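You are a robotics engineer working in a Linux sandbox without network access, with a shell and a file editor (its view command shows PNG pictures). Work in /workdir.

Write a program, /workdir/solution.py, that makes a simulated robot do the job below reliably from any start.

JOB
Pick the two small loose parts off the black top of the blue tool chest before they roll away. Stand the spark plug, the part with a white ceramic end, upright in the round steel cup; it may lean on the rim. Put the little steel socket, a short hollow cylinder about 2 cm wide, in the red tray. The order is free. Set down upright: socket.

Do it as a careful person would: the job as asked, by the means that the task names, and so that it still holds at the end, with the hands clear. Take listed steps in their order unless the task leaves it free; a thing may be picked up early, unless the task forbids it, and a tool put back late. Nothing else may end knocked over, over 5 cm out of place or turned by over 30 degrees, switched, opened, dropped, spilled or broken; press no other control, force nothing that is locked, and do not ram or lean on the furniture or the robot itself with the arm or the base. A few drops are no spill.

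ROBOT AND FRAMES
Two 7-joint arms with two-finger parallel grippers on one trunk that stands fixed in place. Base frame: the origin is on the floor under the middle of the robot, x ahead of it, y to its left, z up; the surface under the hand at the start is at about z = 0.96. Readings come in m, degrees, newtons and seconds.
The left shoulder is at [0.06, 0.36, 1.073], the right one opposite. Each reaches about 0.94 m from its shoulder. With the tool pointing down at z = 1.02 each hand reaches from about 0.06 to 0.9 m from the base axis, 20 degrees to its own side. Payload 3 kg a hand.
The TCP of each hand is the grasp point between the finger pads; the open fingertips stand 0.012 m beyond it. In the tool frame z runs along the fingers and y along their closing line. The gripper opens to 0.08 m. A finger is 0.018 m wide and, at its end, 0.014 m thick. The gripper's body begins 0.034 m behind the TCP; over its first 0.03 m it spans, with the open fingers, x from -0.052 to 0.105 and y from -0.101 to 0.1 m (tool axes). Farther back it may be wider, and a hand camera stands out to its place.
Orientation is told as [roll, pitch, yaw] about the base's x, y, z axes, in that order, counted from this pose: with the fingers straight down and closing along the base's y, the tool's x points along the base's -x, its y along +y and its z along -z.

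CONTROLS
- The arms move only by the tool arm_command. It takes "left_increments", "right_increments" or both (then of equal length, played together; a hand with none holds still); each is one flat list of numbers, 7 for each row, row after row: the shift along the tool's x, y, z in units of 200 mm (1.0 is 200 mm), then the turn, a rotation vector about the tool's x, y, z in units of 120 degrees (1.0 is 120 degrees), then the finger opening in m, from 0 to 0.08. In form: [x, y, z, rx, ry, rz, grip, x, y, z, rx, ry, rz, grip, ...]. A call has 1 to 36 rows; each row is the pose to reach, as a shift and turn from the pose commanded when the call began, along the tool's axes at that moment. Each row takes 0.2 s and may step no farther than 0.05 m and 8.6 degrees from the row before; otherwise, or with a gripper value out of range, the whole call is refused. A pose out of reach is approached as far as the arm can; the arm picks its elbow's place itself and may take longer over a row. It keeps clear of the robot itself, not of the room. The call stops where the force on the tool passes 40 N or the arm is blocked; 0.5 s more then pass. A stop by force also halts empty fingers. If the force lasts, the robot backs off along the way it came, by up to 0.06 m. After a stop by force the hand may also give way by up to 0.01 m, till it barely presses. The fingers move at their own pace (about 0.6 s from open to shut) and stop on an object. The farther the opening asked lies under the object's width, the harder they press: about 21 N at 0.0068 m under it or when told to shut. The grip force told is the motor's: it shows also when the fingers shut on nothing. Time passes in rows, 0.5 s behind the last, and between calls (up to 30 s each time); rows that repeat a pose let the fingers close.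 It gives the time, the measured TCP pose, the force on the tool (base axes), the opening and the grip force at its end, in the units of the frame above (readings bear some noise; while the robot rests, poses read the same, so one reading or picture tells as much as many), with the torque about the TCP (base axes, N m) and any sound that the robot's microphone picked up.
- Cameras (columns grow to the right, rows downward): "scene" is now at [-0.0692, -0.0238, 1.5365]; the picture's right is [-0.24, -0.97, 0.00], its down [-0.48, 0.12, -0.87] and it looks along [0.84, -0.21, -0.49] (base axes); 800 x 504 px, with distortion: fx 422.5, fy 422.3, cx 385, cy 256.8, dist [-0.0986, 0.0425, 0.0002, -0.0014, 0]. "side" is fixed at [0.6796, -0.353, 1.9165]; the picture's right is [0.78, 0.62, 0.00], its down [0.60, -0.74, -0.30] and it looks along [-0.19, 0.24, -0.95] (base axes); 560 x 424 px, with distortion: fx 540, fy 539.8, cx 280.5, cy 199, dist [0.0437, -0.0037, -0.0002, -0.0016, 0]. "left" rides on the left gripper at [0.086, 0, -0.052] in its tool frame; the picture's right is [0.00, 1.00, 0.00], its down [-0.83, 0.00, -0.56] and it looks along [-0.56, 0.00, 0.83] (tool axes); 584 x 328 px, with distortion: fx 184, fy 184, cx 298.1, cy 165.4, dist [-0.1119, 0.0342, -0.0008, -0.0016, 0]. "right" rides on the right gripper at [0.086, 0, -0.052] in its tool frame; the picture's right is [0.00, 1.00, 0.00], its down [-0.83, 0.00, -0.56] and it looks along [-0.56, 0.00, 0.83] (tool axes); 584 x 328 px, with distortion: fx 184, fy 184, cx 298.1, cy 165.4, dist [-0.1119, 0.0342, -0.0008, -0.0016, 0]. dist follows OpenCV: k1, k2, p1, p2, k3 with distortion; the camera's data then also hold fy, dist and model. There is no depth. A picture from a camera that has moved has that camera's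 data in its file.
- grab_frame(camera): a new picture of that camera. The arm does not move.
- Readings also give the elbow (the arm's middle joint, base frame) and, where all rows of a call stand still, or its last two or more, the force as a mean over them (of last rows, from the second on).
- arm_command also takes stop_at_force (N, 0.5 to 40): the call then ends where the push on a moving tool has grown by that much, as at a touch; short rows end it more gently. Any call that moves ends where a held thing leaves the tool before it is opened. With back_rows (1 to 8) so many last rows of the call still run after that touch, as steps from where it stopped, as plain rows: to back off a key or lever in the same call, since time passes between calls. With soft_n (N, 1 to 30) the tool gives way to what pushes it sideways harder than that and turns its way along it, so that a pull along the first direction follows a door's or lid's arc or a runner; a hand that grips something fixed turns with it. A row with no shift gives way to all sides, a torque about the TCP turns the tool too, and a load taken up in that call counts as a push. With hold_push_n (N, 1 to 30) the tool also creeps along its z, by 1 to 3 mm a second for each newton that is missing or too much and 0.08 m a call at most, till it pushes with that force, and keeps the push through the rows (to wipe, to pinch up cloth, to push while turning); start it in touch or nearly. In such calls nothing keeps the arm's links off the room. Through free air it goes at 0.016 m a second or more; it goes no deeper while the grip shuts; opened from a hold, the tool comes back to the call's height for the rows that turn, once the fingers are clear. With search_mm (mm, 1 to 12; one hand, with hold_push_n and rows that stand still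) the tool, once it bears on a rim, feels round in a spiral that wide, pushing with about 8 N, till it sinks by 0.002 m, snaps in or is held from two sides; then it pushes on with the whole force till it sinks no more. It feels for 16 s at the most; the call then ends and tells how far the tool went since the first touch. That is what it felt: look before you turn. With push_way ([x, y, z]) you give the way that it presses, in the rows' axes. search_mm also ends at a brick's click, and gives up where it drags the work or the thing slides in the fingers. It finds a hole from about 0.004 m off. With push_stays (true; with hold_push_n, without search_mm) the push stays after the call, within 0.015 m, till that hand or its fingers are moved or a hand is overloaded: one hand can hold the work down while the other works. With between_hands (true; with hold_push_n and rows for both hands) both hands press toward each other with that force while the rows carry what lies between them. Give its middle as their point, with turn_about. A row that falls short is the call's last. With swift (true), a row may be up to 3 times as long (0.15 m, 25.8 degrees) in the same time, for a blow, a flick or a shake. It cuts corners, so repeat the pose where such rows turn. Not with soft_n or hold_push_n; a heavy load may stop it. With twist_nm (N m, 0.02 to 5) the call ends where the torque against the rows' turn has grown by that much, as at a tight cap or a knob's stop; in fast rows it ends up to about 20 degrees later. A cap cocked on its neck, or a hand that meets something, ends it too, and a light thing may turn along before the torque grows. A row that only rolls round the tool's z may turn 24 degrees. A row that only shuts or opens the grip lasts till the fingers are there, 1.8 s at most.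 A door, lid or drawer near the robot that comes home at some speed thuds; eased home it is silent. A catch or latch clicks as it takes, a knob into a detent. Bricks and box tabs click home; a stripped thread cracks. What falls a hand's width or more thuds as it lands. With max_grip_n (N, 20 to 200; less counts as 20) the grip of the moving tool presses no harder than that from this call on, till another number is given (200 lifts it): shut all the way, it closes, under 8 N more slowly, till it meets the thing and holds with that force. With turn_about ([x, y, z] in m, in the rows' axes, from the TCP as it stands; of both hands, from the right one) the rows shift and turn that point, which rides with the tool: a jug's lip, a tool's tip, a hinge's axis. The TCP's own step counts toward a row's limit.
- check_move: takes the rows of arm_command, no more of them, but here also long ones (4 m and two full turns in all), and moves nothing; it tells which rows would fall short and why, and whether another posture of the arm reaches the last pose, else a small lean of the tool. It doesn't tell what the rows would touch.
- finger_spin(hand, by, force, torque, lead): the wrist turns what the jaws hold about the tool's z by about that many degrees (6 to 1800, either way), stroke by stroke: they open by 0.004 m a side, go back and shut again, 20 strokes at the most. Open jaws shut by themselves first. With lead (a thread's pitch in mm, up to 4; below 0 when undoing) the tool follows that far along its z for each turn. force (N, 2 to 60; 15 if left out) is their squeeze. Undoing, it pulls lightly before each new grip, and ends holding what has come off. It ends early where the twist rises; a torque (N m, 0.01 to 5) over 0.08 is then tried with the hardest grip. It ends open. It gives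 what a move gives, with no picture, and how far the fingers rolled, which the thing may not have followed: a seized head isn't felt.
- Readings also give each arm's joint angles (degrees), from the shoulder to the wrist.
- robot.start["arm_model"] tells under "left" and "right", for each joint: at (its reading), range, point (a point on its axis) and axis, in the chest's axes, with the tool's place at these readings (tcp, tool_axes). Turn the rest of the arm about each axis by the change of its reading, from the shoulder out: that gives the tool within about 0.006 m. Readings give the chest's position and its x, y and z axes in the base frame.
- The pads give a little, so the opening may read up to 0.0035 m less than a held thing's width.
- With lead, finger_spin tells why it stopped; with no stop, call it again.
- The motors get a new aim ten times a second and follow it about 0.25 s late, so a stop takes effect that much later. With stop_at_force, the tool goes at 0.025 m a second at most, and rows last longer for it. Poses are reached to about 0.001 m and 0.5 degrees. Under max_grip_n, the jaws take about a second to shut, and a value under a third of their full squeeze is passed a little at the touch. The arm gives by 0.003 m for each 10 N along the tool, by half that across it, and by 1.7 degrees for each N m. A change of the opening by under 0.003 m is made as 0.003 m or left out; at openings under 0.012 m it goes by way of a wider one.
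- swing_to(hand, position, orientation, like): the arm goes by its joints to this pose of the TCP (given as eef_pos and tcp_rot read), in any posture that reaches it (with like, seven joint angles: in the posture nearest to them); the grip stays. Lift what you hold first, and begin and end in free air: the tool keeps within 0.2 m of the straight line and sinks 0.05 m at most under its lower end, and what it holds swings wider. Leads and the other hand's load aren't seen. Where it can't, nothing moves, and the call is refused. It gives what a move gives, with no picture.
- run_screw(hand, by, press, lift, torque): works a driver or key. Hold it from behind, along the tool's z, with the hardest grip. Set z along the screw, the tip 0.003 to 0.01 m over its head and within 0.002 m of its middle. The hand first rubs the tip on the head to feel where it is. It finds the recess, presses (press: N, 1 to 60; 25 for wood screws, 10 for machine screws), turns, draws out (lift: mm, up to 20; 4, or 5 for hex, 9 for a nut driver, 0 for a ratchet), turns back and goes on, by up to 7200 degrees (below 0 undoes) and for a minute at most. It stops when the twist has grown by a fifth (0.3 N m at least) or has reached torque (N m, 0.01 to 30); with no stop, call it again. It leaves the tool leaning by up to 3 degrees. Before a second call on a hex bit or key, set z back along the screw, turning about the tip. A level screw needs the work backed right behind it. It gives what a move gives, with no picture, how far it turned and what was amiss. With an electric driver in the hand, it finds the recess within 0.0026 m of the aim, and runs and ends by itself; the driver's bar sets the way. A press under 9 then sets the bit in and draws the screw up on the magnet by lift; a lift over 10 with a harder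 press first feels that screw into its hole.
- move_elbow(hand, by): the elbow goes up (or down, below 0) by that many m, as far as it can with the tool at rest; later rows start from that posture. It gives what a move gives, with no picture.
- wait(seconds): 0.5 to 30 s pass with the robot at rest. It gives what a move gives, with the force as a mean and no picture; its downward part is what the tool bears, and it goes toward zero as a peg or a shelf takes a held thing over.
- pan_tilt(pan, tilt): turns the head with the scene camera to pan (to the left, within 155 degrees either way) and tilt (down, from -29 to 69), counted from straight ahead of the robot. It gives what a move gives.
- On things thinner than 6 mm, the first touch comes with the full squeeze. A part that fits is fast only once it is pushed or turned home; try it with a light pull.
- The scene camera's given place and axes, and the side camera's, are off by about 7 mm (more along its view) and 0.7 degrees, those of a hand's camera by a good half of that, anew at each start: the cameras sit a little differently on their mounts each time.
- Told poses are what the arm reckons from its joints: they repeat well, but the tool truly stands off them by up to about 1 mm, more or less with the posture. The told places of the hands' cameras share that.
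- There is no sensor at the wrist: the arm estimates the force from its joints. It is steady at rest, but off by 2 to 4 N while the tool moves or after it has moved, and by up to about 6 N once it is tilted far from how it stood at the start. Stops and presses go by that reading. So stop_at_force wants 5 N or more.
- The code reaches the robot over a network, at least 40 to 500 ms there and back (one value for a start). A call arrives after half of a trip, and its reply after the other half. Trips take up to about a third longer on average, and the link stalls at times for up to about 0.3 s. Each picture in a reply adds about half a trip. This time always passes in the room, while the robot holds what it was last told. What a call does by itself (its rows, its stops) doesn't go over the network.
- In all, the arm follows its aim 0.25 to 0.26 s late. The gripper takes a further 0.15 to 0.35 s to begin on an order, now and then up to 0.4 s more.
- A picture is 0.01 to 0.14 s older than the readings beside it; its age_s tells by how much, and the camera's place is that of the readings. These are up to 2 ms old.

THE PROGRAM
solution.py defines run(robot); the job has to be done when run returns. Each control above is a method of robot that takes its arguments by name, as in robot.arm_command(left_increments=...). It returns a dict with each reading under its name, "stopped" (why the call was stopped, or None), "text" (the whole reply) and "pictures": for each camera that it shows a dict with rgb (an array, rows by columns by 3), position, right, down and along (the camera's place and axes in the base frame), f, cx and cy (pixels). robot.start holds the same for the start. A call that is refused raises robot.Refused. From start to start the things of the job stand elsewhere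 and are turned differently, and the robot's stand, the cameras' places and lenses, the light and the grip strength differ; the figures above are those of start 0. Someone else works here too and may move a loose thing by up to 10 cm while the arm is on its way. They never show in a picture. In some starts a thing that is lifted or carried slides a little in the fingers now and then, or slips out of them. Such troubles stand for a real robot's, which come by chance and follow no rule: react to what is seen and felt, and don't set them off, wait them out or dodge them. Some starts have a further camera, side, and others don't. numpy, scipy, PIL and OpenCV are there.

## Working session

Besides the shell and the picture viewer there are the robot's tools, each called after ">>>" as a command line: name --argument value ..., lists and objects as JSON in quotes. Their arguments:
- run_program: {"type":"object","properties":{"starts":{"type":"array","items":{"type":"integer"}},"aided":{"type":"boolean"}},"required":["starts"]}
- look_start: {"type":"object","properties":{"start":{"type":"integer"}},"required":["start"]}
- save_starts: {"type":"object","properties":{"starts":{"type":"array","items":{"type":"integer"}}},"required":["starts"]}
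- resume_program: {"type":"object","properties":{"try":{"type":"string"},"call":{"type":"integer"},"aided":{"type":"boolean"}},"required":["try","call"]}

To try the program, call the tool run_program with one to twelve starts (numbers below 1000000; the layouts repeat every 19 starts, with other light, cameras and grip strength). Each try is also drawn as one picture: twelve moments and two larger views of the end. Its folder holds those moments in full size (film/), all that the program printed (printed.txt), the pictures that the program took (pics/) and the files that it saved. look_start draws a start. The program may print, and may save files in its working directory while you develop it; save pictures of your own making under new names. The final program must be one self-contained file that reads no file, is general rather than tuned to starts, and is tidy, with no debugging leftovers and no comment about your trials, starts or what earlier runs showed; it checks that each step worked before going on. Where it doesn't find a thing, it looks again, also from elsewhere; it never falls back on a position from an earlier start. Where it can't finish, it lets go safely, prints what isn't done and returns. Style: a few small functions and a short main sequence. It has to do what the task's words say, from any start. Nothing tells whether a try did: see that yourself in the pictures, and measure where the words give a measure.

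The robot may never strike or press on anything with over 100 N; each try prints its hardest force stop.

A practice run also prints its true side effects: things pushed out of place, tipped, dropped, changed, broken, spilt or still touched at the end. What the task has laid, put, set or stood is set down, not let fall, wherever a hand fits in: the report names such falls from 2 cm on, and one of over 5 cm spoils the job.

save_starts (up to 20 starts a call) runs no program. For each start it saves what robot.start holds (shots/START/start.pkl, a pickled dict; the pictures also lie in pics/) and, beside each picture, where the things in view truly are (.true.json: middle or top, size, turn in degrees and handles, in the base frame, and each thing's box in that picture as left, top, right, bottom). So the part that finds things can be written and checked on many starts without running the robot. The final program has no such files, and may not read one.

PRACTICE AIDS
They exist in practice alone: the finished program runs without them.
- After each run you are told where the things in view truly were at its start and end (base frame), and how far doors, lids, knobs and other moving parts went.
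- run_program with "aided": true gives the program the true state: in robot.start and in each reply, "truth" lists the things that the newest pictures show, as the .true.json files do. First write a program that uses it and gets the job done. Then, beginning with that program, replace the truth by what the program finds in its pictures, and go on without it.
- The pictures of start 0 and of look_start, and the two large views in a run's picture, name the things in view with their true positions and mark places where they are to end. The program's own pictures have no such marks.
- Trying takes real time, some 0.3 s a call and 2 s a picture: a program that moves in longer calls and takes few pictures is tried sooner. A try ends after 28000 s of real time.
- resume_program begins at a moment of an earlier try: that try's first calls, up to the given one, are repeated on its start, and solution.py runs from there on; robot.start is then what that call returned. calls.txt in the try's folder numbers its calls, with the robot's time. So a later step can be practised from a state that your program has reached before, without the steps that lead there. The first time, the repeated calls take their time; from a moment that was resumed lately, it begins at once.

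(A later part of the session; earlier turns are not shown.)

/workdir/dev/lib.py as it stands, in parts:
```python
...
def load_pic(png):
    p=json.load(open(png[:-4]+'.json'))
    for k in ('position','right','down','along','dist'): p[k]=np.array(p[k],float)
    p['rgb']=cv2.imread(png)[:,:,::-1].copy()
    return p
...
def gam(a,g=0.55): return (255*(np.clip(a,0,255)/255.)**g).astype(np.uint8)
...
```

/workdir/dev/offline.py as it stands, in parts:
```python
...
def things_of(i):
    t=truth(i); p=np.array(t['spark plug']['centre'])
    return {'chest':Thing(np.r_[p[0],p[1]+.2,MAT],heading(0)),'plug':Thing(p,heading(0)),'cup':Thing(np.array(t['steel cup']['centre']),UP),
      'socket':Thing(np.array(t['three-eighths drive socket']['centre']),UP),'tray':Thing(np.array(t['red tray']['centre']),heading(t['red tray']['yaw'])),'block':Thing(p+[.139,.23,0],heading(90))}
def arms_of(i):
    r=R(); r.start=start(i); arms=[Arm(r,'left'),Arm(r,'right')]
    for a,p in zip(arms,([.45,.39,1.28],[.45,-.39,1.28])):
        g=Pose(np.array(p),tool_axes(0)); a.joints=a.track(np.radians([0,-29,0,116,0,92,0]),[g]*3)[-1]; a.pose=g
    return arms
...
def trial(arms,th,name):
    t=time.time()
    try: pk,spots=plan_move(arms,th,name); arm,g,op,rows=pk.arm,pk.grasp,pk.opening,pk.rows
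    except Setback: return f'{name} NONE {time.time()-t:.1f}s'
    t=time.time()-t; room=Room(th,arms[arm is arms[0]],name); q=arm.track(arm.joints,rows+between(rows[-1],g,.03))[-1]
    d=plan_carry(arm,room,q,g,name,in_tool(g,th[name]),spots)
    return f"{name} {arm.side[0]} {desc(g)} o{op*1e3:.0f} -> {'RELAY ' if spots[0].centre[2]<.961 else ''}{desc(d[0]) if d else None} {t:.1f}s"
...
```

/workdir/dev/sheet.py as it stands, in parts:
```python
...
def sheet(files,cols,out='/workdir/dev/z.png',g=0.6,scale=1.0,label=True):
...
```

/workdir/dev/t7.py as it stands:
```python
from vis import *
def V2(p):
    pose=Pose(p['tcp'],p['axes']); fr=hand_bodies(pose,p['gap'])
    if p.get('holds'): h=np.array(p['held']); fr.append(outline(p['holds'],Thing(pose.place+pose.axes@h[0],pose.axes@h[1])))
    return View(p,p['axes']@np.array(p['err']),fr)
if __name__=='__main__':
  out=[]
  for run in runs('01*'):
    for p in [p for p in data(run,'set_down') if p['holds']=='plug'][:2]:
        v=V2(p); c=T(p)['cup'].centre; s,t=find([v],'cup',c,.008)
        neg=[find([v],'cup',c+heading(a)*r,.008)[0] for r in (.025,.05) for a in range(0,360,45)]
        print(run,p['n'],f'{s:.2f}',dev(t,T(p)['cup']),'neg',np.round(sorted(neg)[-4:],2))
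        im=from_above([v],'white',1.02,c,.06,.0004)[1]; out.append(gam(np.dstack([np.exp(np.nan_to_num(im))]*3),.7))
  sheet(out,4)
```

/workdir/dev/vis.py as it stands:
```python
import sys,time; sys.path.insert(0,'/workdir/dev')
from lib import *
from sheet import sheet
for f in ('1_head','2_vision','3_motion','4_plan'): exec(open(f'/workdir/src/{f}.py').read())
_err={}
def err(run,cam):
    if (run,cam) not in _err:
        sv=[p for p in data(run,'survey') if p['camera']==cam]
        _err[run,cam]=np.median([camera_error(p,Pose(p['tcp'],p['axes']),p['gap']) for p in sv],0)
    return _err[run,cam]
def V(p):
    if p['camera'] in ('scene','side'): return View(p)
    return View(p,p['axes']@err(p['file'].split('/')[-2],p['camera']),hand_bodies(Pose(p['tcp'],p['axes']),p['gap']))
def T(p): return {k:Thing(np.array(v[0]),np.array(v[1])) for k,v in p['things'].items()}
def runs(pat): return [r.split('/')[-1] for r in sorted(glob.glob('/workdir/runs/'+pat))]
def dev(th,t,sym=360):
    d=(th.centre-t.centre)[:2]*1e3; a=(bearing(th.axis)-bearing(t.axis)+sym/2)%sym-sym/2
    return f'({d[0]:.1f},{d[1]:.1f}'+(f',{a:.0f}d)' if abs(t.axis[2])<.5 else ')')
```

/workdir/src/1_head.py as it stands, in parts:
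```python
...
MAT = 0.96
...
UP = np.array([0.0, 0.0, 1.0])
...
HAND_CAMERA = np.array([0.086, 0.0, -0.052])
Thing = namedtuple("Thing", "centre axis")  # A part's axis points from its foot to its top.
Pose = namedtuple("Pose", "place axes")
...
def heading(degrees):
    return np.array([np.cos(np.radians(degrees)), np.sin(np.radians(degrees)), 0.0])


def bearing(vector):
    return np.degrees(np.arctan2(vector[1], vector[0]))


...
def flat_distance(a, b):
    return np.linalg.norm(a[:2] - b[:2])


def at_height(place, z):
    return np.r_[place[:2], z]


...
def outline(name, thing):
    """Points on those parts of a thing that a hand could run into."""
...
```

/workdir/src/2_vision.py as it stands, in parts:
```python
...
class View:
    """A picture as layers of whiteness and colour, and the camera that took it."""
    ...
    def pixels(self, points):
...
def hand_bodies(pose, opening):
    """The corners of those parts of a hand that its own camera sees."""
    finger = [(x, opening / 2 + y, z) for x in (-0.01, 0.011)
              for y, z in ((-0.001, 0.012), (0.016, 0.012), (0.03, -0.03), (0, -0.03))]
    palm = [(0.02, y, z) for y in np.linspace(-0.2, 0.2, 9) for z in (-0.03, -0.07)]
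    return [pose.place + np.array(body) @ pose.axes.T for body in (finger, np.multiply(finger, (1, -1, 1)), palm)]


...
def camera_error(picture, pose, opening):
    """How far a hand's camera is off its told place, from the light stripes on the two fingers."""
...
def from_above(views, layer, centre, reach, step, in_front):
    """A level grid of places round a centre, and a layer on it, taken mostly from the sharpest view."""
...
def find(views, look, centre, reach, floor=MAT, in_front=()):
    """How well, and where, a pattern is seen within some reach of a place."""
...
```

View /workdir/runs/028_start116/film.png

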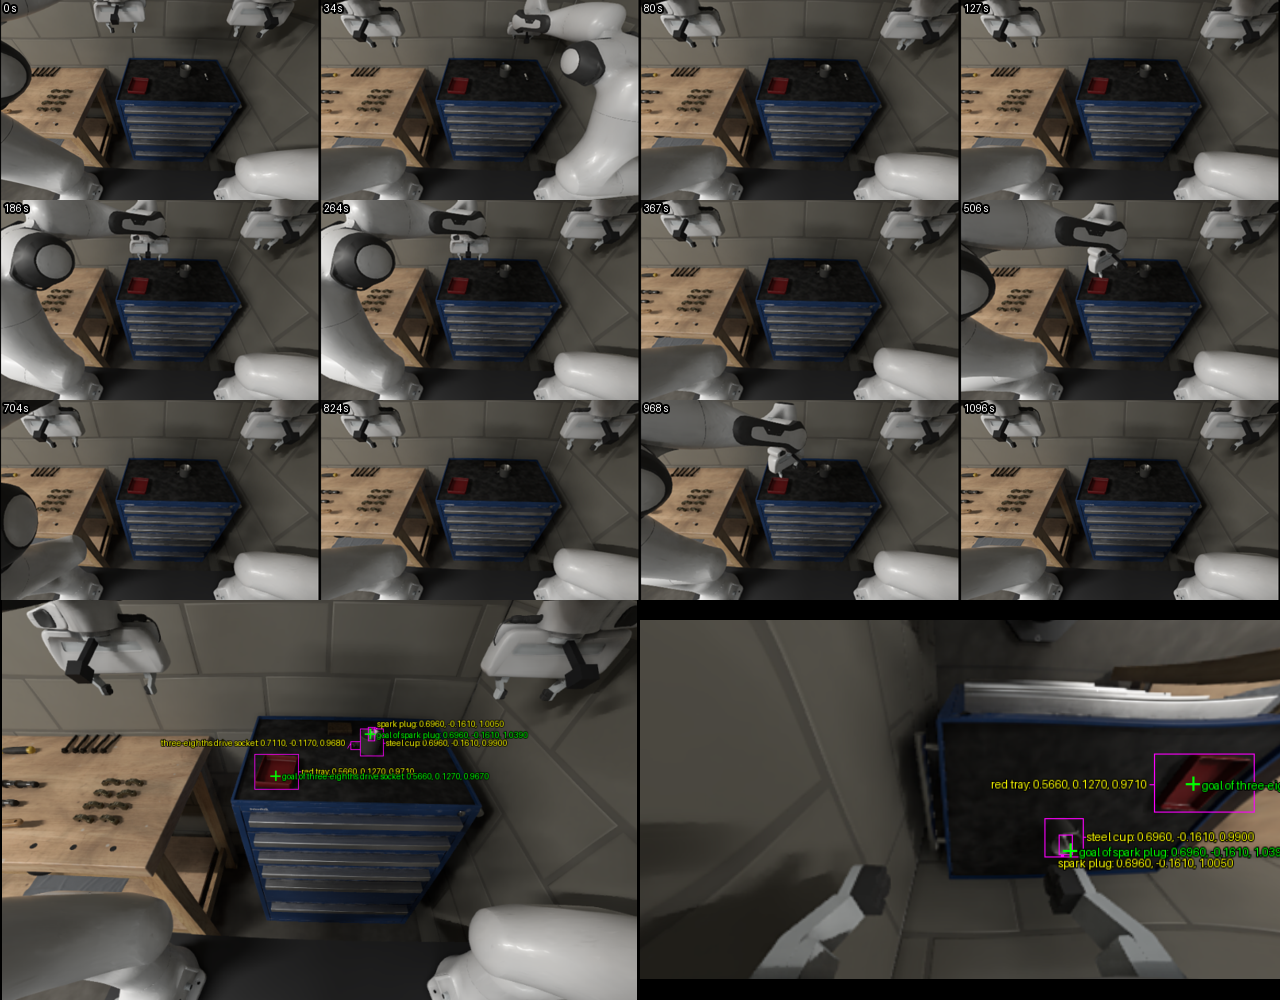

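```bash
cd /workdir; ls runs/028_start116/pics | grep png | wc -l; ls runs/028_start116/pics | grep png | tr '\n' ' ' | cut -c1-3000; echo; head -c 5000 runs/028_start116/calls.txt; cat dev/ends.py dev/crop.py dev/sheet.py dev/offline.py
```

```text
227
000_left.png 000_right.png 000_scene.png 000_side.png 005_left.png 008_left.png 010_left.png 013_left.png 017_right.png 020_right.png 022_right.png 025_right.png 029_right.png 031_right.png 041_left.png 043_left.png 046_left.png 048_left.png 052_right.png 055_right.png 057_right.png 060_right.png 064_left.png 066_left.png 068_left.png 073_right.png 076_right.png 078_right.png 080_right.png 084_right.png 087_right.png 092_right.png 098_right.png 102_right.png 108_left.png 110_left.png 113_left.png 115_left.png 119_right.png 121_right.png 123_right.png 126_right.png 129_left.png 132_left.png 134_left.png 139_right.png 141_right.png 143_right.png 145_right.png 149_right.png 154_left.png 157_left.png 159_left.png 161_left.png 164_right.png 167_right.png 169_right.png 171_right.png 175_left.png 177_left.png 179_left.png 183_right.png 186_right.png 188_right.png 190_right.png 193_left.png 195_left.png 198_left.png 200_left.png 203_right.png 205_right.png 208_right.png 210_right.png 213_right.png 219_left.png 221_left.png 223_left.png 225_left.png 229_right.png 231_right.png 233_right.png 235_right.png 238_left.png 241_left.png 243_left.png 247_right.png 249_right.png 251_right.png 253_right.png 258_left.png 260_left.png 262_left.png 264_left.png 267_right.png 270_right.png 272_right.png 274_right.png 279_left.png 281_left.png 283_left.png 286_left.png 289_right.png 291_right.png 293_right.png 295_right.png 299_left.png 301_left.png 303_left.png 307_right.png 309_right.png 311_right.png 313_right.png 317_right.png 320_right.png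 325_left.png 327_left.png 329_left.png 332_left.png 335_right.png 337_right.png 339_right.png 341_right.png 344_left.png 346_left.png 349_left.png 353_right.png 355_right.png 357_right.png 359_right.png 362_left.png 364_left.png 366_left.png 369_left.png 372_right.png 374_right.png 376_right.png 378_right.png 384_left.png 386_left.png 389_left.png 391_left.png 394_right.png 396_right.png 398_right.png 400_right.png 403_left.png 405_left.png 407_left.png 412_right.png 414_right.png 416_right.png 418_right.png 421_right.png 424_right.png 430_left.png 432_left.png 434_left.png 436_left.png 439_right.png 441_right.png 443_right.png 445_right.png 449_left.png 451_left.png 453_left.png 457_right.png 459_right.png 461_right.png 463_right.png 466_left.png 468_left.png 470_left.png 472_left.png 476_right.png 478_right.png 480_right.png 482_right.png 487_left.png 489_left.png 491_left.png 493_left.png 496_right.png 498_right.png 501_right.png 503_right.png 507_left.png 509_left.png 511_left.png 515_right.png 517_right.png 519_right.png 521_right.png 524_right.png 528_right.png 533_left.png 535_left.png 537_left.png 539_left.png 542_right.png 544_right.png 546_right.png 548_right.png 552_left.png 554_left.png 556_left.png 560_right.png 562_right.png 564_right.png 566_right.png 569_right.png 574_left.png 576_left.png 578_left.png 581_left.png 584_right.png 586_right.png 588_right.png 590_right.png 593_left.png 595_left.png 597_left.png 601_r

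1 2.5 s arm_command
2 5.5 s arm_command
3 9.4 s arm_command
4 9.6 s grab_frame
5 12.1 s arm_command
6 12.3 s grab_frame
7 14.7 s arm_command
8 14.9 s grab_frame
9 17.3 s arm_command
10 17.5 s grab_frame
11 22.5 s arm_command
12 25.4 s arm_command
13 25.6 s grab_frame
14 28.3 s arm_command
15 28.5 s grab_frame
16 30.9 s arm_command
17 31.1 s grab_frame
18 33.5 s arm_command
19 33.7 s grab_frame
20 38.1 s arm_command
21 46.1 s arm_command
22 46.3 s grab_frame
23 50.5 s arm_command
24 50.7 s grab_frame
25 53.3 s arm_command
26 54.8 s arm_command
27 56.6 s arm_command
28 61.3 s arm_command
29 62.6 s arm_command
30 66.5 s arm_command
31 66.7 s grab_frame
32 69.3 s arm_command
33 69.5 s grab_frame
34 72.1 s arm_command
35 72.3 s grab_frame
36 74.7 s arm_command
37 74.9 s grab_frame
38 79.9 s arm_command
39 83.5 s arm_command
40 83.7 s grab_frame
41 86.1 s arm_command
42 86.3 s grab_frame
43 88.9 s arm_command
44 89.1 s grab_frame
45 91.5 s arm_command
46 91.7 s grab_frame
47 96.1 s arm_command
48 101.7 s arm_command
49 101.9 s grab_frame
50 104.3 s arm_command
51 104.5 s grab_frame
52 106.7 s arm_command
53 106.8 s grab_frame
54 111.5 s arm_command
55 113.0 s swing_to
56 115.9 s arm_command
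57 116.1 s grab_frame
58 118.3 s arm_command
59 118.5 s grab_frame
60 120.9 s arm_command
61 121.1 s grab_frame
62 123.2 s arm_command
63 123.4 s grab_frame
64 127.4 s arm_command
65 133.3 s arm_command
66 133.5 s grab_frame
67 137.7 s arm_command
68 137.9 s grab_frame
69 140.6 s arm_command
70 142.1 s arm_command
71 148.1 s arm_command
72 148.3 s grab_frame
73 154.7 s arm_command
74 156.2 s arm_command
75 158.1 s arm_command
76 162.6 s arm_command
77 162.8 s grab_frame
78 167.2 s arm_command
79 171.9 s arm_command
80 172.1 s grab_frame
81 176.9 s arm_command
82 178.3 s arm_command
83 179.6 s arm_command
84 183.4 s arm_command
85 183.6 s grab_frame
86 186.2 s arm_command
87 186.4 s grab_frame
88 189.0 s arm_command
89 189.2 s grab_frame
90 191.6 s arm_command
91 191.8 s grab_frame
92 196.8 s arm_command
93 200.4 s arm_command
94 200.6 s grab_frame
95 203.0 s arm_command
96 203.2 s grab_frame
97 205.6 s arm_command
98 205.7 s grab_frame
99 208.2 s arm_command
100 208.3 s grab_frame
101 212.8 s arm_command
102 218.2 s arm_command
103 218.4 s grab_frame
104 220.8 s arm_command
105 221.0 s grab_frame
106 223.2 s arm_command
107 223.4 s grab_frame
108 228.0 s arm_command
109 229.5 s swing_to
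110 232.5 s arm_command
111 232.6 s grab_frame
112 235.1 s arm_command
113 235.2 s grab_frame
114 237.6 s arm_command
115 237.8 s grab_frame
116 240.0 s arm_command
117 240.2 s grab_frame
118 244.2 s arm_command
119 249.9 s arm_command
120 250.1 s grab_frame
121 254.9 s arm_command
122 256.2 s arm_command
123 257.5 s arm_command
124 261.4 s arm_command
125 261.6 s grab_frame
126 264.1 s arm_command
127 264.3 s grab_frame
128 267.0 s arm_command
129 267.2 s grab_frame
130 269.6 s arm_command
131 269.8 s grab_frame
132 275.0 s arm_command
133 278.0 s arm_command
134 278.2 s grab_frame
135 280.7 s arm_command
136 280.9 s grab_frame
137 283.3 s arm_command
138 283.5 s grab_frame
139 286.0 s arm_command
140 286.2 s grab_frame
141 290.6 s arm_command
142 296.4 s arm_command
143 296.6 s grab_frame
144 299.0 s arm_command
145 299.2 s grab_frame
146 301.4 s arm_command
147 301.6 s grab_frame
148 306.2 s arm_command
149 307.7 s swing_to
150 310.7 s arm_command
151 310.9 s grab_frame
152 313.1 s arm_command
153 313.3 s grab_frame
154 315.5 s arm_command
155 315.7 s grab_frame
156 317.9 s arm_command
157 318.0 s grab_frame
158 322.0 s arm_command
159 326.9 s arm_command
160 327.1 s grab_frame
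161 329.5 s arm_command
162 329.7 s grab_frame
163 331.9 s arm_command
164 332.1 s grab_frame
165 334.3 s arm_command
166 334.4 s grab_frame
167 339.2 s arm_command
168 342.2 s arm_command
169 342.4 s grab_frame
170 344.6 s arm_command
171 344.8 s grab_frame
172 347.2 s arm_command
173 347.4 s grab_frame
174 349.6 s arm_command
175 349.8 s grab_frame
176 354.0 s arm_command
177 359.3 s arm_command
178 359.5 s grab_frame
179 363.9 s arm_command
180 365.2 s arm_command
181 366.5 s arm_command
182 370.4 s arm_command
183 370.6 s grab_frame
184 373.2 s arm_command
185 373.4 s grab_frame
186 375.9 s arm_command
187 376.1 s grab_frame
188 378.5 s arm_command
189 378.6 s grab_frame
190 383.7 s arm_command
191 386.6 s arm_command
192 386.8 s grab_frame
193 389.2 s arm_command
194 389.4 s grab_frame
195 392.0 s arm_command
196 392.2 s grab_frame
197 394.6 s arm_command
198 394.8 s grab_frame
199 399.2 s arm_command
200 404.7 s arm_command
201 404.9 s grab_frame
202 407.1 s arm_command
203 407.3 s grab_frame
204 409.7 s arm_command
205 409.9 s grab_frame
206 414.5 s arm_command
207 416.4 s swing_to
208 419.3 s arm_command
209 419.5 s grab_frame
210 421.9 s arm_command
211 422.1 s grab_frame
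212 424.5 s arm_command
213 424.6 s grab_frame
214 426.8 s arm_command
215 427.0 s grab_frame
216 431.0 s arm_command
217 432.5 s swing_to
218 437.3 s arm_command
219 437.5 s grab_frame
220 from vis import *
import re
def end_crop(p,P,half,size=128):
    v=View(p); d=unit(P-v.place); r=unit(np.cross(d,UP)); dn=np.cross(d,r); a=np.linspace(-half,half,size)
    u,w=v.pixels(P+a[None,:,None]*r+a[:,None,None]*dn); return gam(cv2.remap(p['rgb'],u,w,cv2.INTER_CUBIC),.6)
plugs,socks=[],[]
for run in runs(sys.argv[1]):
    ps=[load_pic(f) for f in sorted(glob.glob(f'/workdir/runs/{run}/pics/*.png'))[-14:]]
    got={}
    for p in ps:
        if abs(p['position'][2]-1.092)<.012 and np.array(p['along'])[2]<-.5 : k='s'
        elif 1.14<p['position'][2]<1.16: k='p'
        else: continue
        got[k]=p
    for k,L,z,half in (('p',plugs,1.03,.05),('s',socks,.992,.03)):
        p=got[k]; h=unit(p['along']*[1,1,0]); pitch=np.degrees(np.arccos(-p['along'][2]))-34
        short=.025 if pitch<7 else .055 if pitch<20 else .09 if pitch<27 else .115
        im=end_crop(p,np.r_[(p['position']+h*short)[:2],z],half); cv2.putText(im,run[9:],(2,12),0,.42,(255,255,0)); L.append(im)
sheet(plugs+socks,len(plugs))
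from t7 import *
def crop(p,P,half=0.03,size=240,g=.6):
    v=V2(p); d=unit(P-v.place); r=unit(np.cross(d,UP)) if abs(d[2])<.995 else v.axes[0]; dn=np.cross(d,r)
    a=np.linspace(-half,half,size); pts=P+a[None,:,None]*r+a[:,None,None]*dn
    u,w=v.pixels(pts); im=gam(cv2.remap(p['rgb'],u,w,cv2.INTER_CUBIC),g)
    cv2.putText(im,p['file'].split('/')[-2][4:]+' '+str(p['n']),(3,12),0,0.4,(255,255,0)); return im
def pic(run,n):
    p=load_pic(f'/workdir/runs/{run}/d{n:03d}.png'); p['file']=f'/workdir/runs/{run}/d{n:03d}.png'; p['tcp']=np.array(p['tcp']); p['axes']=np.array(p['axes']); return p
if __name__=='__main__':
    out=[]
    for run in runs('01[12]*'):
        for p in data(run,'inspect'):
            t=p['truth']['socket']
            if t['n']==p['n'] and flat_distance(np.array(t['centre']),p['tcp'])<.08 and t['tilt'] in (0,180) and len([o for o in out if o[0]==run])<3:
                im=crop(p,np.array(t['centre'])+UP*.014,.018); cv2.putText(im,str(t['tilt']),(3,230),0,0.5,(255,255,0)); out.append((run,im))
    sheet([o[1] for o in out],4)
import sys; sys.path.insert(0,'/workdir/dev')
from lib import *
def sheet(files,cols,out='/workdir/dev/z.png',g=0.6,scale=1.0,label=True):
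    ims=[]
    for f in files:
        a=gam(cv2.imread(f)[:,:,::-1],g) if isinstance(f,str) else f
        if scale!=1: a=cv2.resize(a,None,fx=scale,fy=scale,interpolation=cv2.INTER_AREA if scale<1 else cv2.INTER_CUBIC)
        a=np.ascontiguousarray(a)
        if label and isinstance(f,str): cv2.putText(a,f.replace('runs/','').replace('pics/',''),(3,12),0,0.4,(255,255,0))
        ims.append(a)
    h=max(a.shape[0] for a in ims); w=max(a.shape[1] for a in ims)
    W=np.zeros((h*((len(ims)+cols-1)//cols),w*cols,3),np.uint8)
    for k,a in enumerate(ims): W[k//cols*h:k//cols*h+a.shape[0],k%cols*w:k%cols*w+a.shape[1]]=a
    save(out,W)
if __name__=='__main__':
    sheet(sys.argv[3:],int(sys.argv[1]),scale=float(sys.argv[2]))
from vis import *
class R: pass
def things_of(i):
    t=truth(i); p=np.array(t['spark plug']['centre'])
    return {'chest':Thing(np.r_[p[0],p[1]+.2,MAT],heading(0)),'plug':Thing(p,heading(0)),'cup':Thing(np.array(t['steel cup']['centre']),UP),
      'socket':Thing(np.array(t['three-eighths drive socket']['centre']),UP),'tray':Thing(np.array(t['red tray']['centre']),heading(t['red tray']['yaw'])),'block':Thing(p+[.139,.23,0],heading(90))}
def arms_of(i):
    r=R(); r.start=start(i); arms=[Arm(r,'left'),Arm(r,'right')]
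    for a,p in zip(arms,([.45,.39,1.28],[.45,-.39,1.28])):
        g=Pose(np.array(p),tool_axes(0)); a.joints=a.track(np.radians([0,-29,0,116,0,92,0]),[g]*3)[-1]; a.pose=g
    return arms
def desc(p): 
    v=as_vector(p); return f'y{np.degrees(v[5]):.0f} t{np.degrees(np.hypot(*v[3:5])):.0f}'
def trial(arms,th,name):
    t=time.time()
    try: pk,spots=plan_move(arms,th,name); arm,g,op,rows=pk.arm,pk.grasp,pk.opening,pk.rows
    except Setback: return f'{name} NONE {time.time()-t:.1f}s'
    t=time.time()-t; room=Room(th,arms[arm is arms[0]],name); q=arm.track(arm.joints,rows+between(rows[-1],g,.03))[-1]
    d=plan_carry(arm,room,q,g,name,in_tool(g,th[name]),spots)
    return f"{name} {arm.side[0]} {desc(g)} o{op*1e3:.0f} -> {'RELAY ' if spots[0].centre[2]<.961 else ''}{desc(d[0]) if d else None} {t:.1f}s"
if __name__=='__main__':
  for i in range(19):
    th=things_of(i); arms=arms_of(i); out=f'{i} '+trial(arms,th,'socket')
    th['socket']=Thing(th['tray'].centre*[1,1,0]+[0,0,.978],UP)
    print(out,'|',trial(arms,th,'plug'))
```

```bash
cd /workdir/dev; P=../runs/028_start116/pics; OMP_NUM_THREADS=1 python sheet.py 2 1.0 $P/029_right.png $P/031_right.png $P/084_right.png $P/087_right.png $P/149_right.png $P/213_right.png $P/317_right.png $P/320_right.png
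```

```text
(no output)
```

View /workdir/dev/z.png

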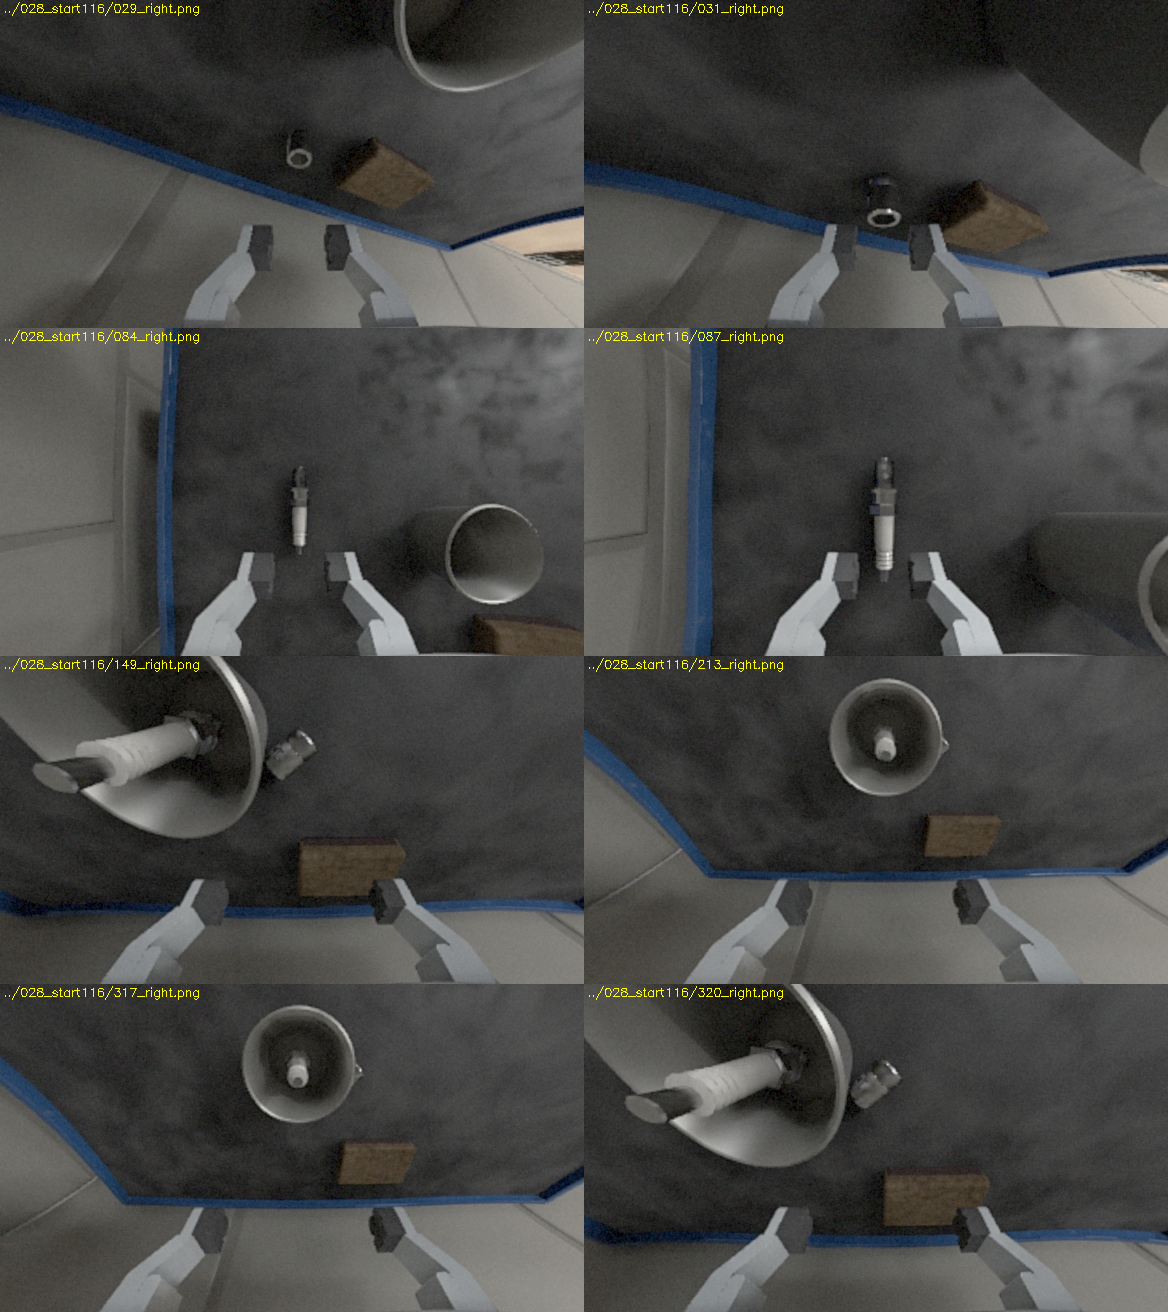

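```bash
cd /workdir/dev; cat vis.py lib.py; cat ../runs/028_start116/pics/149_right.json; sed -n 1,40p t7.py
```

```text
import sys,time; sys.path.insert(0,'/workdir/dev')
from lib import *
from sheet import sheet
for f in ('1_head','2_vision','3_motion','4_plan'): exec(open(f'/workdir/src/{f}.py').read())
_err={}
def err(run,cam):
    if (run,cam) not in _err:
        sv=[p for p in data(run,'survey') if p['camera']==cam]
        _err[run,cam]=np.median([camera_error(p,Pose(p['tcp'],p['axes']),p['gap']) for p in sv],0)
    return _err[run,cam]
def V(p):
    if p['camera'] in ('scene','side'): return View(p)
    return View(p,p['axes']@err(p['file'].split('/')[-2],p['camera']),hand_bodies(Pose(p['tcp'],p['axes']),p['gap']))
def T(p): return {k:Thing(np.array(v[0]),np.array(v[1])) for k,v in p['things'].items()}
def runs(pat): return [r.split('/')[-1] for r in sorted(glob.glob('/workdir/runs/'+pat))]
def dev(th,t,sym=360):
    d=(th.centre-t.centre)[:2]*1e3; a=(bearing(th.axis)-bearing(t.axis)+sym/2)%sym-sym/2
    return f'({d[0]:.1f},{d[1]:.1f}'+(f',{a:.0f}d)' if abs(t.axis[2])<.5 else ')')
import json, glob, pickle, numpy as np, cv2
def load_pic(png):
    p=json.load(open(png[:-4]+'.json'))
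    for k in ('position','right','down','along','dist'): p[k]=np.array(p[k],float)
    p['rgb']=cv2.imread(png)[:,:,::-1].copy()
    return p
def start(i): return pickle.load(open(f'/workdir/shots/{i}/start.pkl','rb'))
def truth(i):
    th={}
    for f in glob.glob(f'/workdir/shots/{i}/pics/*.true.json'):
        for t in json.load(open(f))['things']: th[t['name']]=t
    return th
def project(p,P):
    d=np.asarray(P,float)-p['position']
    z=d@p['along']; zz=np.maximum(z,1e-6)
    x=d@p['right']/zz; y=d@p['down']/zz
    k1,k2,p1,p2,k3=p['dist']; r2=x*x+y*y
    g=1+k1*r2+k2*r2*r2+k3*r2**3
    u=p['f']*(x*g+2*p1*x*y+p2*(r2+2*x*x))+p['cx']
    v=p['fy']*(y*g+p1*(r2+2*y*y)+2*p2*x*y)+p['cy']
    bad=(z<1e-3)|(r2>4.5)
    return np.stack([np.where(bad,-1e4,u),np.where(bad,-1e4,v)],-1)
def ray(p,uv):
    K=np.array([[p['f'],0,p['cx']],[0,p['fy'],p['cy']],[0,0,1]])
    n=cv2.undistortPointsIter(np.asarray(uv,float).reshape(-1,1,2),K,p['dist'],None,None,(3,50,1e-9)).reshape(-1,2)
    d=n[:,:1]*p['right']+n[:,1:]*p['down']+p['along']
    return d/np.linalg.norm(d,axis=1,keepdims=True)
def onplane(p,uv,z):
    d=ray(p,uv); return p['position']+d*((z-p['position'][2])/d[:,2])[:,None]
def ortho(p,z,x0,x1,y0,y1,res):
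    X,Y=np.meshgrid(np.arange(x1,x0,-res),np.arange(y1,y0,-res),indexing='ij')
    uv=project(p,np.stack([X,Y,np.full_like(X,z)],-1)).astype(np.float32)
    return cv2.remap(p['rgb'],uv[...,0],uv[...,1],cv2.INTER_CUBIC)
def gam(a,g=0.55): return (255*(np.clip(a,0,255)/255.)**g).astype(np.uint8)
def save(f,a): cv2.imwrite(f,np.ascontiguousarray(a[...,::-1]) if a.ndim==3 else a)
def data(run,tag=None):
    out=[]
    for f in sorted(glob.glob(f'/workdir/runs/{run}/d[0-9]*.png')):
        j=json.load(open(f[:-4]+'.json'))
        if tag is None or j['tag'] in tag.split(','):
            p=load_pic(f); p['file']=f; p['tcp']=np.array(p['tcp']); p['axes']=np.array(p['axes']); out.append(p)
    return out
{"position": [0.682, -0.1114, 1.0816], "right": [-0.0007, 1.0, 0.0043], "down": [0.8264, -0.0018, 0.5631], "along": [0.5631, 0.0039, -0.8264], "f": 184.0, "cx": 298.1, "cy": 165.4, "fy": 184.0, "dist": [-0.1119, 0.0342, -0.0008, -0.0016, 0], "model": "radial", "age_s": 0.098}from vis import *
def V2(p):
    pose=Pose(p['tcp'],p['axes']); fr=hand_bodies(pose,p['gap'])
    if p.get('holds'): h=np.array(p['held']); fr.append(outline(p['holds'],Thing(pose.place+pose.axes@h[0],pose.axes@h[1])))
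    return View(p,p['axes']@np.array(p['err']),fr)
if __name__=='__main__':
  out=[]
  for run in runs('01*'):
    for p in [p for p in data(run,'set_down') if p['holds']=='plug'][:2]:
        v=V2(p); c=T(p)['cup'].centre; s,t=find([v],'cup',c,.008)
        neg=[find([v],'cup',c+heading(a)*r,.008)[0] for r in (.025,.05) for a in range(0,360,45)]
        print(run,p['n'],f'{s:.2f}',dev(t,T(p)['cup']),'neg',np.round(sorted(neg)[-4:],2))
        im=from_above([v],'white',1.02,c,.06,.0004)[1]; out.append(gam(np.dstack([np.exp(np.nan_to_num(im))]*3),.7))
  sheet(out,4)
```

```bash
cd /workdir/dev; cat > raw.py <<'E'
from vis import *
CAM=np.array([[0,1,0],[-.8290,0,-.5592],[-.5592,0,.8290]])
def raw(run,n):
    f=glob.glob(f'/workdir/runs/{run}/pics/{n:03d}_*.png')[0]; p=load_pic(f); p['file']=f; p['camera']=f[:-4].split('_')[-1]
    ax=np.array([p['right'],p['down'],p['along']]).T@CAM
    u,_,vt=np.linalg.svd(ax); ax=u@vt
    p['axes']=ax; p['tcp']=p['position']-ax@HAND_CAMERA; p['gap']=.08; return p
_e={}
def rerr(run,cam):
    if (run,cam) not in _e:
        fs=sorted(glob.glob(f'/workdir/runs/{run}/pics/*_{cam}.png'))[1:4]
        _e[run,cam]=np.median([camera_error(p,Pose(p['tcp'],p['axes']),.08) for p in (raw(run,int(f.split('/')[-1][:3])) for f in fs)],0)
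    return _e[run,cam]
def RV(run,n):
    p=raw(run,n); return View(p,p['axes']@rerr(run,p['camera']),hand_bodies(Pose(p['tcp'],p['axes']),.08))
E
cat > t20.py <<'E'
from raw import *
run='028_start116'; c=np.array([.711,-.117,.968])
cup=Thing(np.array([.696,-.161,1.02]),heading(0)); plug=Thing(np.array([.696,-.161,1.005]),UP)
fr=[outline('cup',cup),outline('plug',plug)]
out=[]
def show(vs,fr=()):
    im=from_above(vs,'white',np.r_[c[:2],.976],.04,.0004,fr)[1]; return gam(np.dstack([np.exp(np.nan_to_num(im))]*3),.7)
for n in (149,320,424,528):
    v=RV(run,n)
    print(n,[(l,round(s,2),np.round(t.centre,3),round(bearing(t.axis))) for l in ('lying socket','standing socket') for s,t in [find([v],l,c,.03)]]); out.append(show([v]))
for ns in ((41,43,46,48,52,55,57,60),(64,66,68,73,76,78,80),(108,110,113,115,119,121,123,126),(129,132,134,139,141,143,145),(154,157,159,161,164,167,169,171),(175,177,179,183,186,188,190),(193,195,198,200,203,205,208,210)):
    vs=[RV(run,n) for n in ns]; f=fr[:1] if ns[0]<100 else fr
    print(ns[0],[(l,round(s,2),np.round(t.centre,3),round(bearing(t.axis))) for l in ('lying socket','standing socket') for s,t in [find(vs,l,c,.03,MAT,f)]]); out.append(show(vs,f))
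sheet(out,4)
E
OMP_NUM_THREADS=1 python t20.py
```

```text
149 [('lying socket', 0.77, array([ 0.71 , -0.125,  0.976]), 67), ('standing socket', 0.46, array([ 0.708, -0.125,  0.988]), 0)]
320 [('lying socket', 0.68, array([ 0.71 , -0.125,  0.976]), 63), ('standing socket', 0.54, array([ 0.701, -0.125,  0.988]), 0)]
424 [('lying socket', 0.74, array([ 0.696, -0.137,  0.976]), 160), ('standing socket', 0.53, array([ 0.718, -0.127,  0.988]), 0)]
528 [('lying socket', 0.75, array([ 0.699, -0.137,  0.976]), 156), ('standing socket', 0.37, array([ 0.709, -0.125,  0.988]), 0)]
41 [('lying socket', 0.67, array([ 0.71 , -0.112,  0.976]), 133), ('standing socket', 0.46, array([ 0.696, -0.089,  0.988]), 0)]
64 [('lying socket', 0.83, array([ 0.707, -0.114,  0.976]), 132), ('standing socket', 0.44, array([ 0.688, -0.096,  0.988]), 0)]
108 [('lying socket', 0.74, array([ 0.709, -0.112,  0.976]), 129), ('standing socket', 0.48, array([ 0.699, -0.103,  0.988]), 0)]
129 [('lying socket', 0.83, array([ 0.707, -0.113,  0.976]), 133), ('standing socket', 0.45, array([ 0.688, -0.096,  0.988]), 0)]
154 [('lying socket', 0.65, array([ 0.71 , -0.112,  0.976]), 130), ('standing socket', 0.44, array([ 0.7  , -0.103,  0.988]), 0)]
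175 [('lying socket', 0.75, array([ 0.707, -0.114,  0.976]), 131), ('standing socket', 0.43, array([ 0.687, -0.096,  0.988]), 0)]
193 [('lying socket', 0.62, array([ 0.708, -0.114,  0.976]), 2), ('standing socket', 0.47, array([ 0.696, -0.119,  0.988]), 0)]
```

View /workdir/dev/z.png

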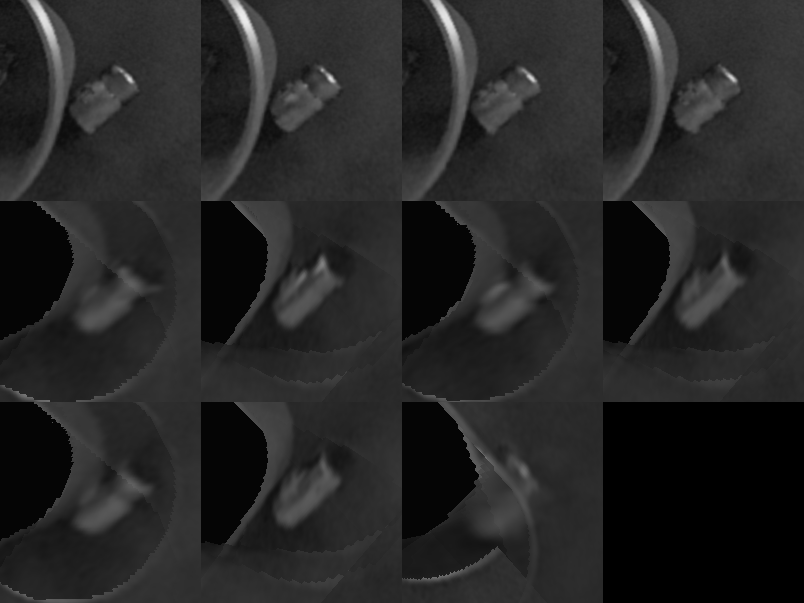

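```bash
cd /workdir; cd dev; cat t6.py; nproc; cat > t21.py <<'E'
from offline import *
th=things_of(2); arms=arms_of(2); print({k:np.round(v.centre,3) for k,v in th.items()})
for a in (130,-50):
  for inc in (0,1):
    t=dict(th); t['socket']=Thing(np.array([.711,-.117,.9693]),heading(a))
    if inc: t['plug']=Thing(np.array([.696,-.161,1.005]),UP)
    print(a,inc,trial(arms,t,'socket'))
E
OMP_NUM_THREADS=1 python t21.py
```

```text
from offline import *
import multiprocessing as mp
def case(k):
    rng=np.random.default_rng(k); i=k%19; th=things_of(i); arms=arms_of(i); mode=sys.argv[1]; name='plug' if mode=='plug' else 'socket'
    c=th['chest'].centre
    if name=='plug': th['socket']=Thing(th['tray'].centre*[1,1,0]+[0,0,.978],UP)
    tree=cKDTree(np.vstack([outline(n,t) for n,t in th.items() if n!=name])[:,:2])
    while True:
        xy=c[:2]+rng.uniform(-1,1,2)*[.215,.325]; ax={'inv':-UP,'up':UP}.get(mode,heading(rng.uniform(0,360)))
        fl=MAT
        if mode=='tray': xy=th['tray'].centre[:2]+rng.uniform(-1,1,2)*.05
        if mode=='inv' and k%2: xy=th['tray'].centre[:2]
        fl=MAT+FLOOR*lies_in('tray',th,np.r_[xy,0])
        if mode=='tray' and fl==MAT: continue
        t=resting_on(name,Thing(np.r_[xy,fl],ax))
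        if mode=='wall':
            if np.abs((outline(name,t)-c)[:,:2]/[.222,.332]).max()<1 and .001<tree.query(outline(name,t)[:,:2])[0].min()<.006 and not lies_in('cup',th,t.centre) and flat_distance(t.centre,th['block'].centre)>.03 and fl==MAT: break
            continue
        if tree.query(outline(name,t)[:,:2])[0].min()>(.012 if mode=='up' else .003) and not lies_in('cup',th,t.centre): break
    th[name]=t
    d=tree.query(outline(name,t)[:,:2])[0].min()
    who=[n for n,o in th.items() if n!=name and cKDTree(outline(n,o)[:,:2]).query(outline(name,t)[:,:2])[0].min()<.02]
    return f"{k} L{i} {(xy-c[:2]).round(2)} b{bearing(ax):.0f} near {d*1e3:.0f} {who} "+trial(arms,th,name)
if __name__=='__main__':
    with mp.Pool(2) as P:
        res=list(P.imap(case,range(int(sys.argv[2]))))
    ts=np.array([float(r.split()[-1][:-1]) for r in res])
    print('direct',sum('RELAY' not in r and 'NONE' not in r for r in res),'relay',sum('RELAY' in r for r in res),'none',sum('NONE' in r for r in res),'time',np.percentile(ts,[50,90,100]))
    for r,t in zip(res,ts):
        if 'NONE' in r or t>15 or len(sys.argv)>3: print(r)
2
{'chest': array([ 0.669, -0.1  ,  0.96 ]), 'plug': array([ 0.669, -0.3  ,  0.969]), 'cup': array([ 0.696, -0.161,  0.99 ]), 'socket': array([ 0.815, -0.164,  0.974]), 'tray': array([0.566, 0.127, 0.971]), 'block': array([ 0.808, -0.07 ,  0.969])}
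130 0 socket r y62 t15 o47 -> RELAY y45 t0 2.0s
130 1 socket NONE 1.6s
-50 0 socket r y62 t15 o47 -> RELAY y135 t5 2.4s
-50 1 socket NONE 1.6s
```

```bash
cd /workdir/dev; cat > ds.py <<'E'
from t7 import *
import pickle
def build():
    sets=[]
    for run in runs('0[12]*'):
        fs=sorted(glob.glob(f'/workdir/runs/{run}/d[0-9]*.json'))
        js=[json.load(open(f)) for f in fs]
        if not js or 'err' not in js[0] or 'truth' not in js[0]: continue
        cur=[]
        def flush():
            if len(cur)>=5:
                ts=[j['truth']['socket'] for f,j in cur if 'socket' in j['truth'] and j['truth']['socket']['n']>=cur[0][1]['n']]
                if ts and np.ptp([t['centre'] for t in ts],axis=0).max()<.002 and ts[-1]['centre'][2]>.95 and not any(j['holds'] for f,j in cur): sets.append(('tour',run,[f[:-5] for f,j in cur],ts[-1]['tilt']))
            cur.clear()
        for f,j in zip(fs,js):
            if j['tag'] in('tour','survey'):
                if cur and (cur[-1][1]['camera']=='right' and j['camera']=='left'): flush()
                cur.append((f,j))
            else:
                flush()
                t=j['truth'].get('socket')
                if t and t['n']==j['n'] and not j['holds'] and t['centre'][2]>.95 and flat_distance(np.array(t['centre']),np.array(j['tcp']))<.13 and 'socket' in j['belief'] and flat_distance(np.array(j['belief']['socket'][0]),np.array(t['centre']))<.02:
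                    if j['tag']=='inspect' and abs(j['position'][2]-1.09)<.02 or j['tag']=='pick_up' and flat_distance(np.array(t['centre']),np.array(j['tcp']))<.025: sets.append((j['tag'],run,[f[:-5]],t['tilt']))
        flush()
    return sets
def load(s):
    ps=[]
    for f in s[2]:
        p=load_pic(f+'.png'); p['file']=f; p['tcp']=np.array(p['tcp']); p['axes']=np.array(p['axes']); ps.append(p)
    return [V2(p) for p in ps],T(ps[-1]),{k:Thing(np.array(v[0]),np.array(v[1])) for k,v in ps[-1]['belief'].items()}
if __name__=='__main__':
    sets=build(); pickle.dump(sets,open('ds.pkl','wb'))
    from collections import Counter
    print(Counter((s[0],'lying' if 60<s[3]<120 else 'up') for s in sets))
E
OMP_NUM_THREADS=1 python ds.py
```

```text
Counter({('pick_up', 'up'): 148, ('tour', 'up'): 131, ('inspect', 'up'): 111, ('pick_up', 'lying'): 76, ('inspect', 'lying'): 36, ('tour', 'lying'): 30})
```

```bash
cd /workdir/dev; cat > t22.py <<'E'
from ds import *
sets=pickle.load(open('ds.pkl','rb')); out=[]
for s in sets:
    if s[0]=='inspect' and 60<s[3]<120:
        vs,th,be=load(s); c=th['socket'].centre
        sc,t=find(vs,'lying socket',c,.03,c[2]-.0093)
        ax=t.axis; n=np.cross(UP,ax); a=np.linspace(-.025,.025,125)
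        pts=at_height(t.centre,c[2]+.003)+a[None,:,None]*ax+a[:,None,None]*n
        u,w=vs[0].pixels(pts); im=gam(cv2.remap(vs[0].picture['rgb'],u,w,cv2.INTER_CUBIC),.6)
        cv2.putText(im,f'{sc:.2f} {s[1][:3]}_{s[1][9:]}',(2,10),0,.35,(255,255,0)); out.append(im)
sheet(out,9)
E
OMP_NUM_THREADS=1 python t22.py
```

```text
(no output)
```

View /workdir/dev/z.png

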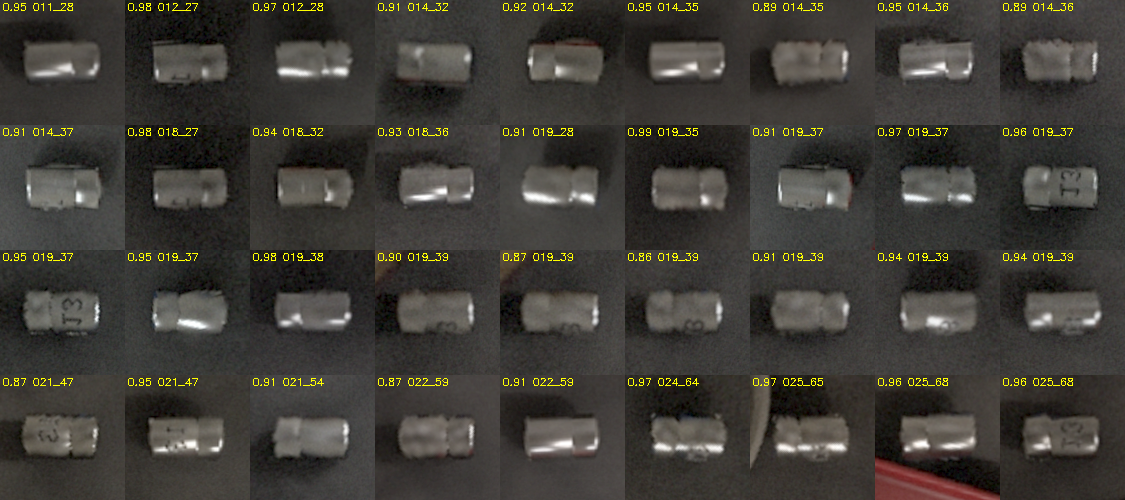

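```bash
cd /workdir/dev; time OMP_NUM_THREADS=1 python t6.py wall 190
```

```text
direct 18 relay 135 none 37 time [1.85 3.9  7.6 ]
4 L4 [0.14 0.09] b3 near 3 ['block'] socket NONE 1.2s
14 L14 [ 0.2  -0.13] b167 near 5 ['chest'] socket NONE 1.2s
24 L5 [0.16 0.09] b123 near 4 ['block'] socket NONE 1.3s
38 L0 [0.2  0.02] b128 near 6 ['chest', 'block'] socket NONE 1.2s
42 L4 [-0.06  0.31] b-38 near 4 ['chest', 'tray'] socket NONE 1.2s
46 L8 [0.19 0.08] b-35 near 6 ['block'] socket NONE 1.2s
55 L17 [0.21 0.22] b-65 near 3 ['chest'] socket NONE 1.1s
56 L18 [0.1  0.03] b85 near 5 ['block'] socket NONE 1.2s
65 L8 [0.15 0.08] b174 near 1 ['tray', 'block'] socket NONE 1.3s
74 L17 [ 0.2  -0.31] b75 near 3 ['chest'] socket NONE 1.1s
77 L1 [0.21 0.13] b58 near 3 ['chest'] socket NONE 1.3s
79 L3 [-0.19 -0.  ] b-11 near 5 ['chest', 'cup'] socket NONE 1.4s
81 L5 [ 0.14 -0.03] b-2 near 2 ['cup', 'block'] socket NONE 1.3s
103 L8 [0.2  0.12] b-145 near 1 ['chest'] socket NONE 1.3s
110 L15 [0.17 0.09] b54 near 2 ['block'] socket NONE 1.3s
118 L4 [0.21 0.13] b124 near 1 ['chest'] socket NONE 1.3s
124 L10 [0.14 0.09] b-45 near 2 ['block'] socket NONE 1.4s
125 L11 [ 0.2  -0.32] b-97 near 2 ['chest'] socket NONE 1.2s
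126 L12 [0.17 0.32] b156 near 4 ['chest'] socket NONE 1.3s
127 L13 [0.1  0.03] b-129 near 1 ['block'] socket NONE 1.3s
128 L14 [ 0.2  -0.12] b171 near 6 ['chest'] socket NONE 1.3s
133 L0 [0.2  0.01] b130 near 3 ['chest'] socket NONE 1.3s
137 L4 [ 0.17 -0.03] b-147 near 5 ['block'] socket NONE 1.3s
141 L8 [ 0.16 -0.31] b-54 near 4 ['chest'] socket NONE 1.2s
143 L10 [ 0.15 -0.03] b161 near 3 ['cup', 'block'] socket NONE 1.4s
150 L17 [0.2  0.12] b-149 near 3 ['chest'] socket NONE 1.4s
153 L1 [0.19 0.03] b40 near 4 ['chest', 'block'] socket NONE 1.4s
154 L2 [-0.19 -0.31] b-60 near 2 ['chest'] socket NONE 1.3s
155 L3 [ 0.14 -0.03] b159 near 1 ['block'] socket NONE 1.3s
156 L4 [ 0.13 -0.31] b-110 near 4 ['chest'] socket NONE 1.2s
158 L6 [0.2  0.18] b-146 near 5 ['chest'] socket NONE 1.4s
159 L7 [ 0.14 -0.03] b93 near 5 ['block'] socket NONE 1.3s
163 L11 [ 0.15 -0.03] b152 near 2 ['block'] socket NONE 1.3s
165 L13 [0.17 0.02] b144 near 1 ['block'] socket NONE 1.3s
172 L1 [ 0.15 -0.32] b142 near 2 ['chest'] socket NONE 1.2s
180 L9 [ 0.13 -0.32] b25 near 3 ['chest'] socket NONE 1.5s
181 L10 [ 0.17 -0.02] b54 near 1 ['block'] socket NONE 1.4s
real	3m35.115s
user	7m3.605s
sys	0m1.475s
```

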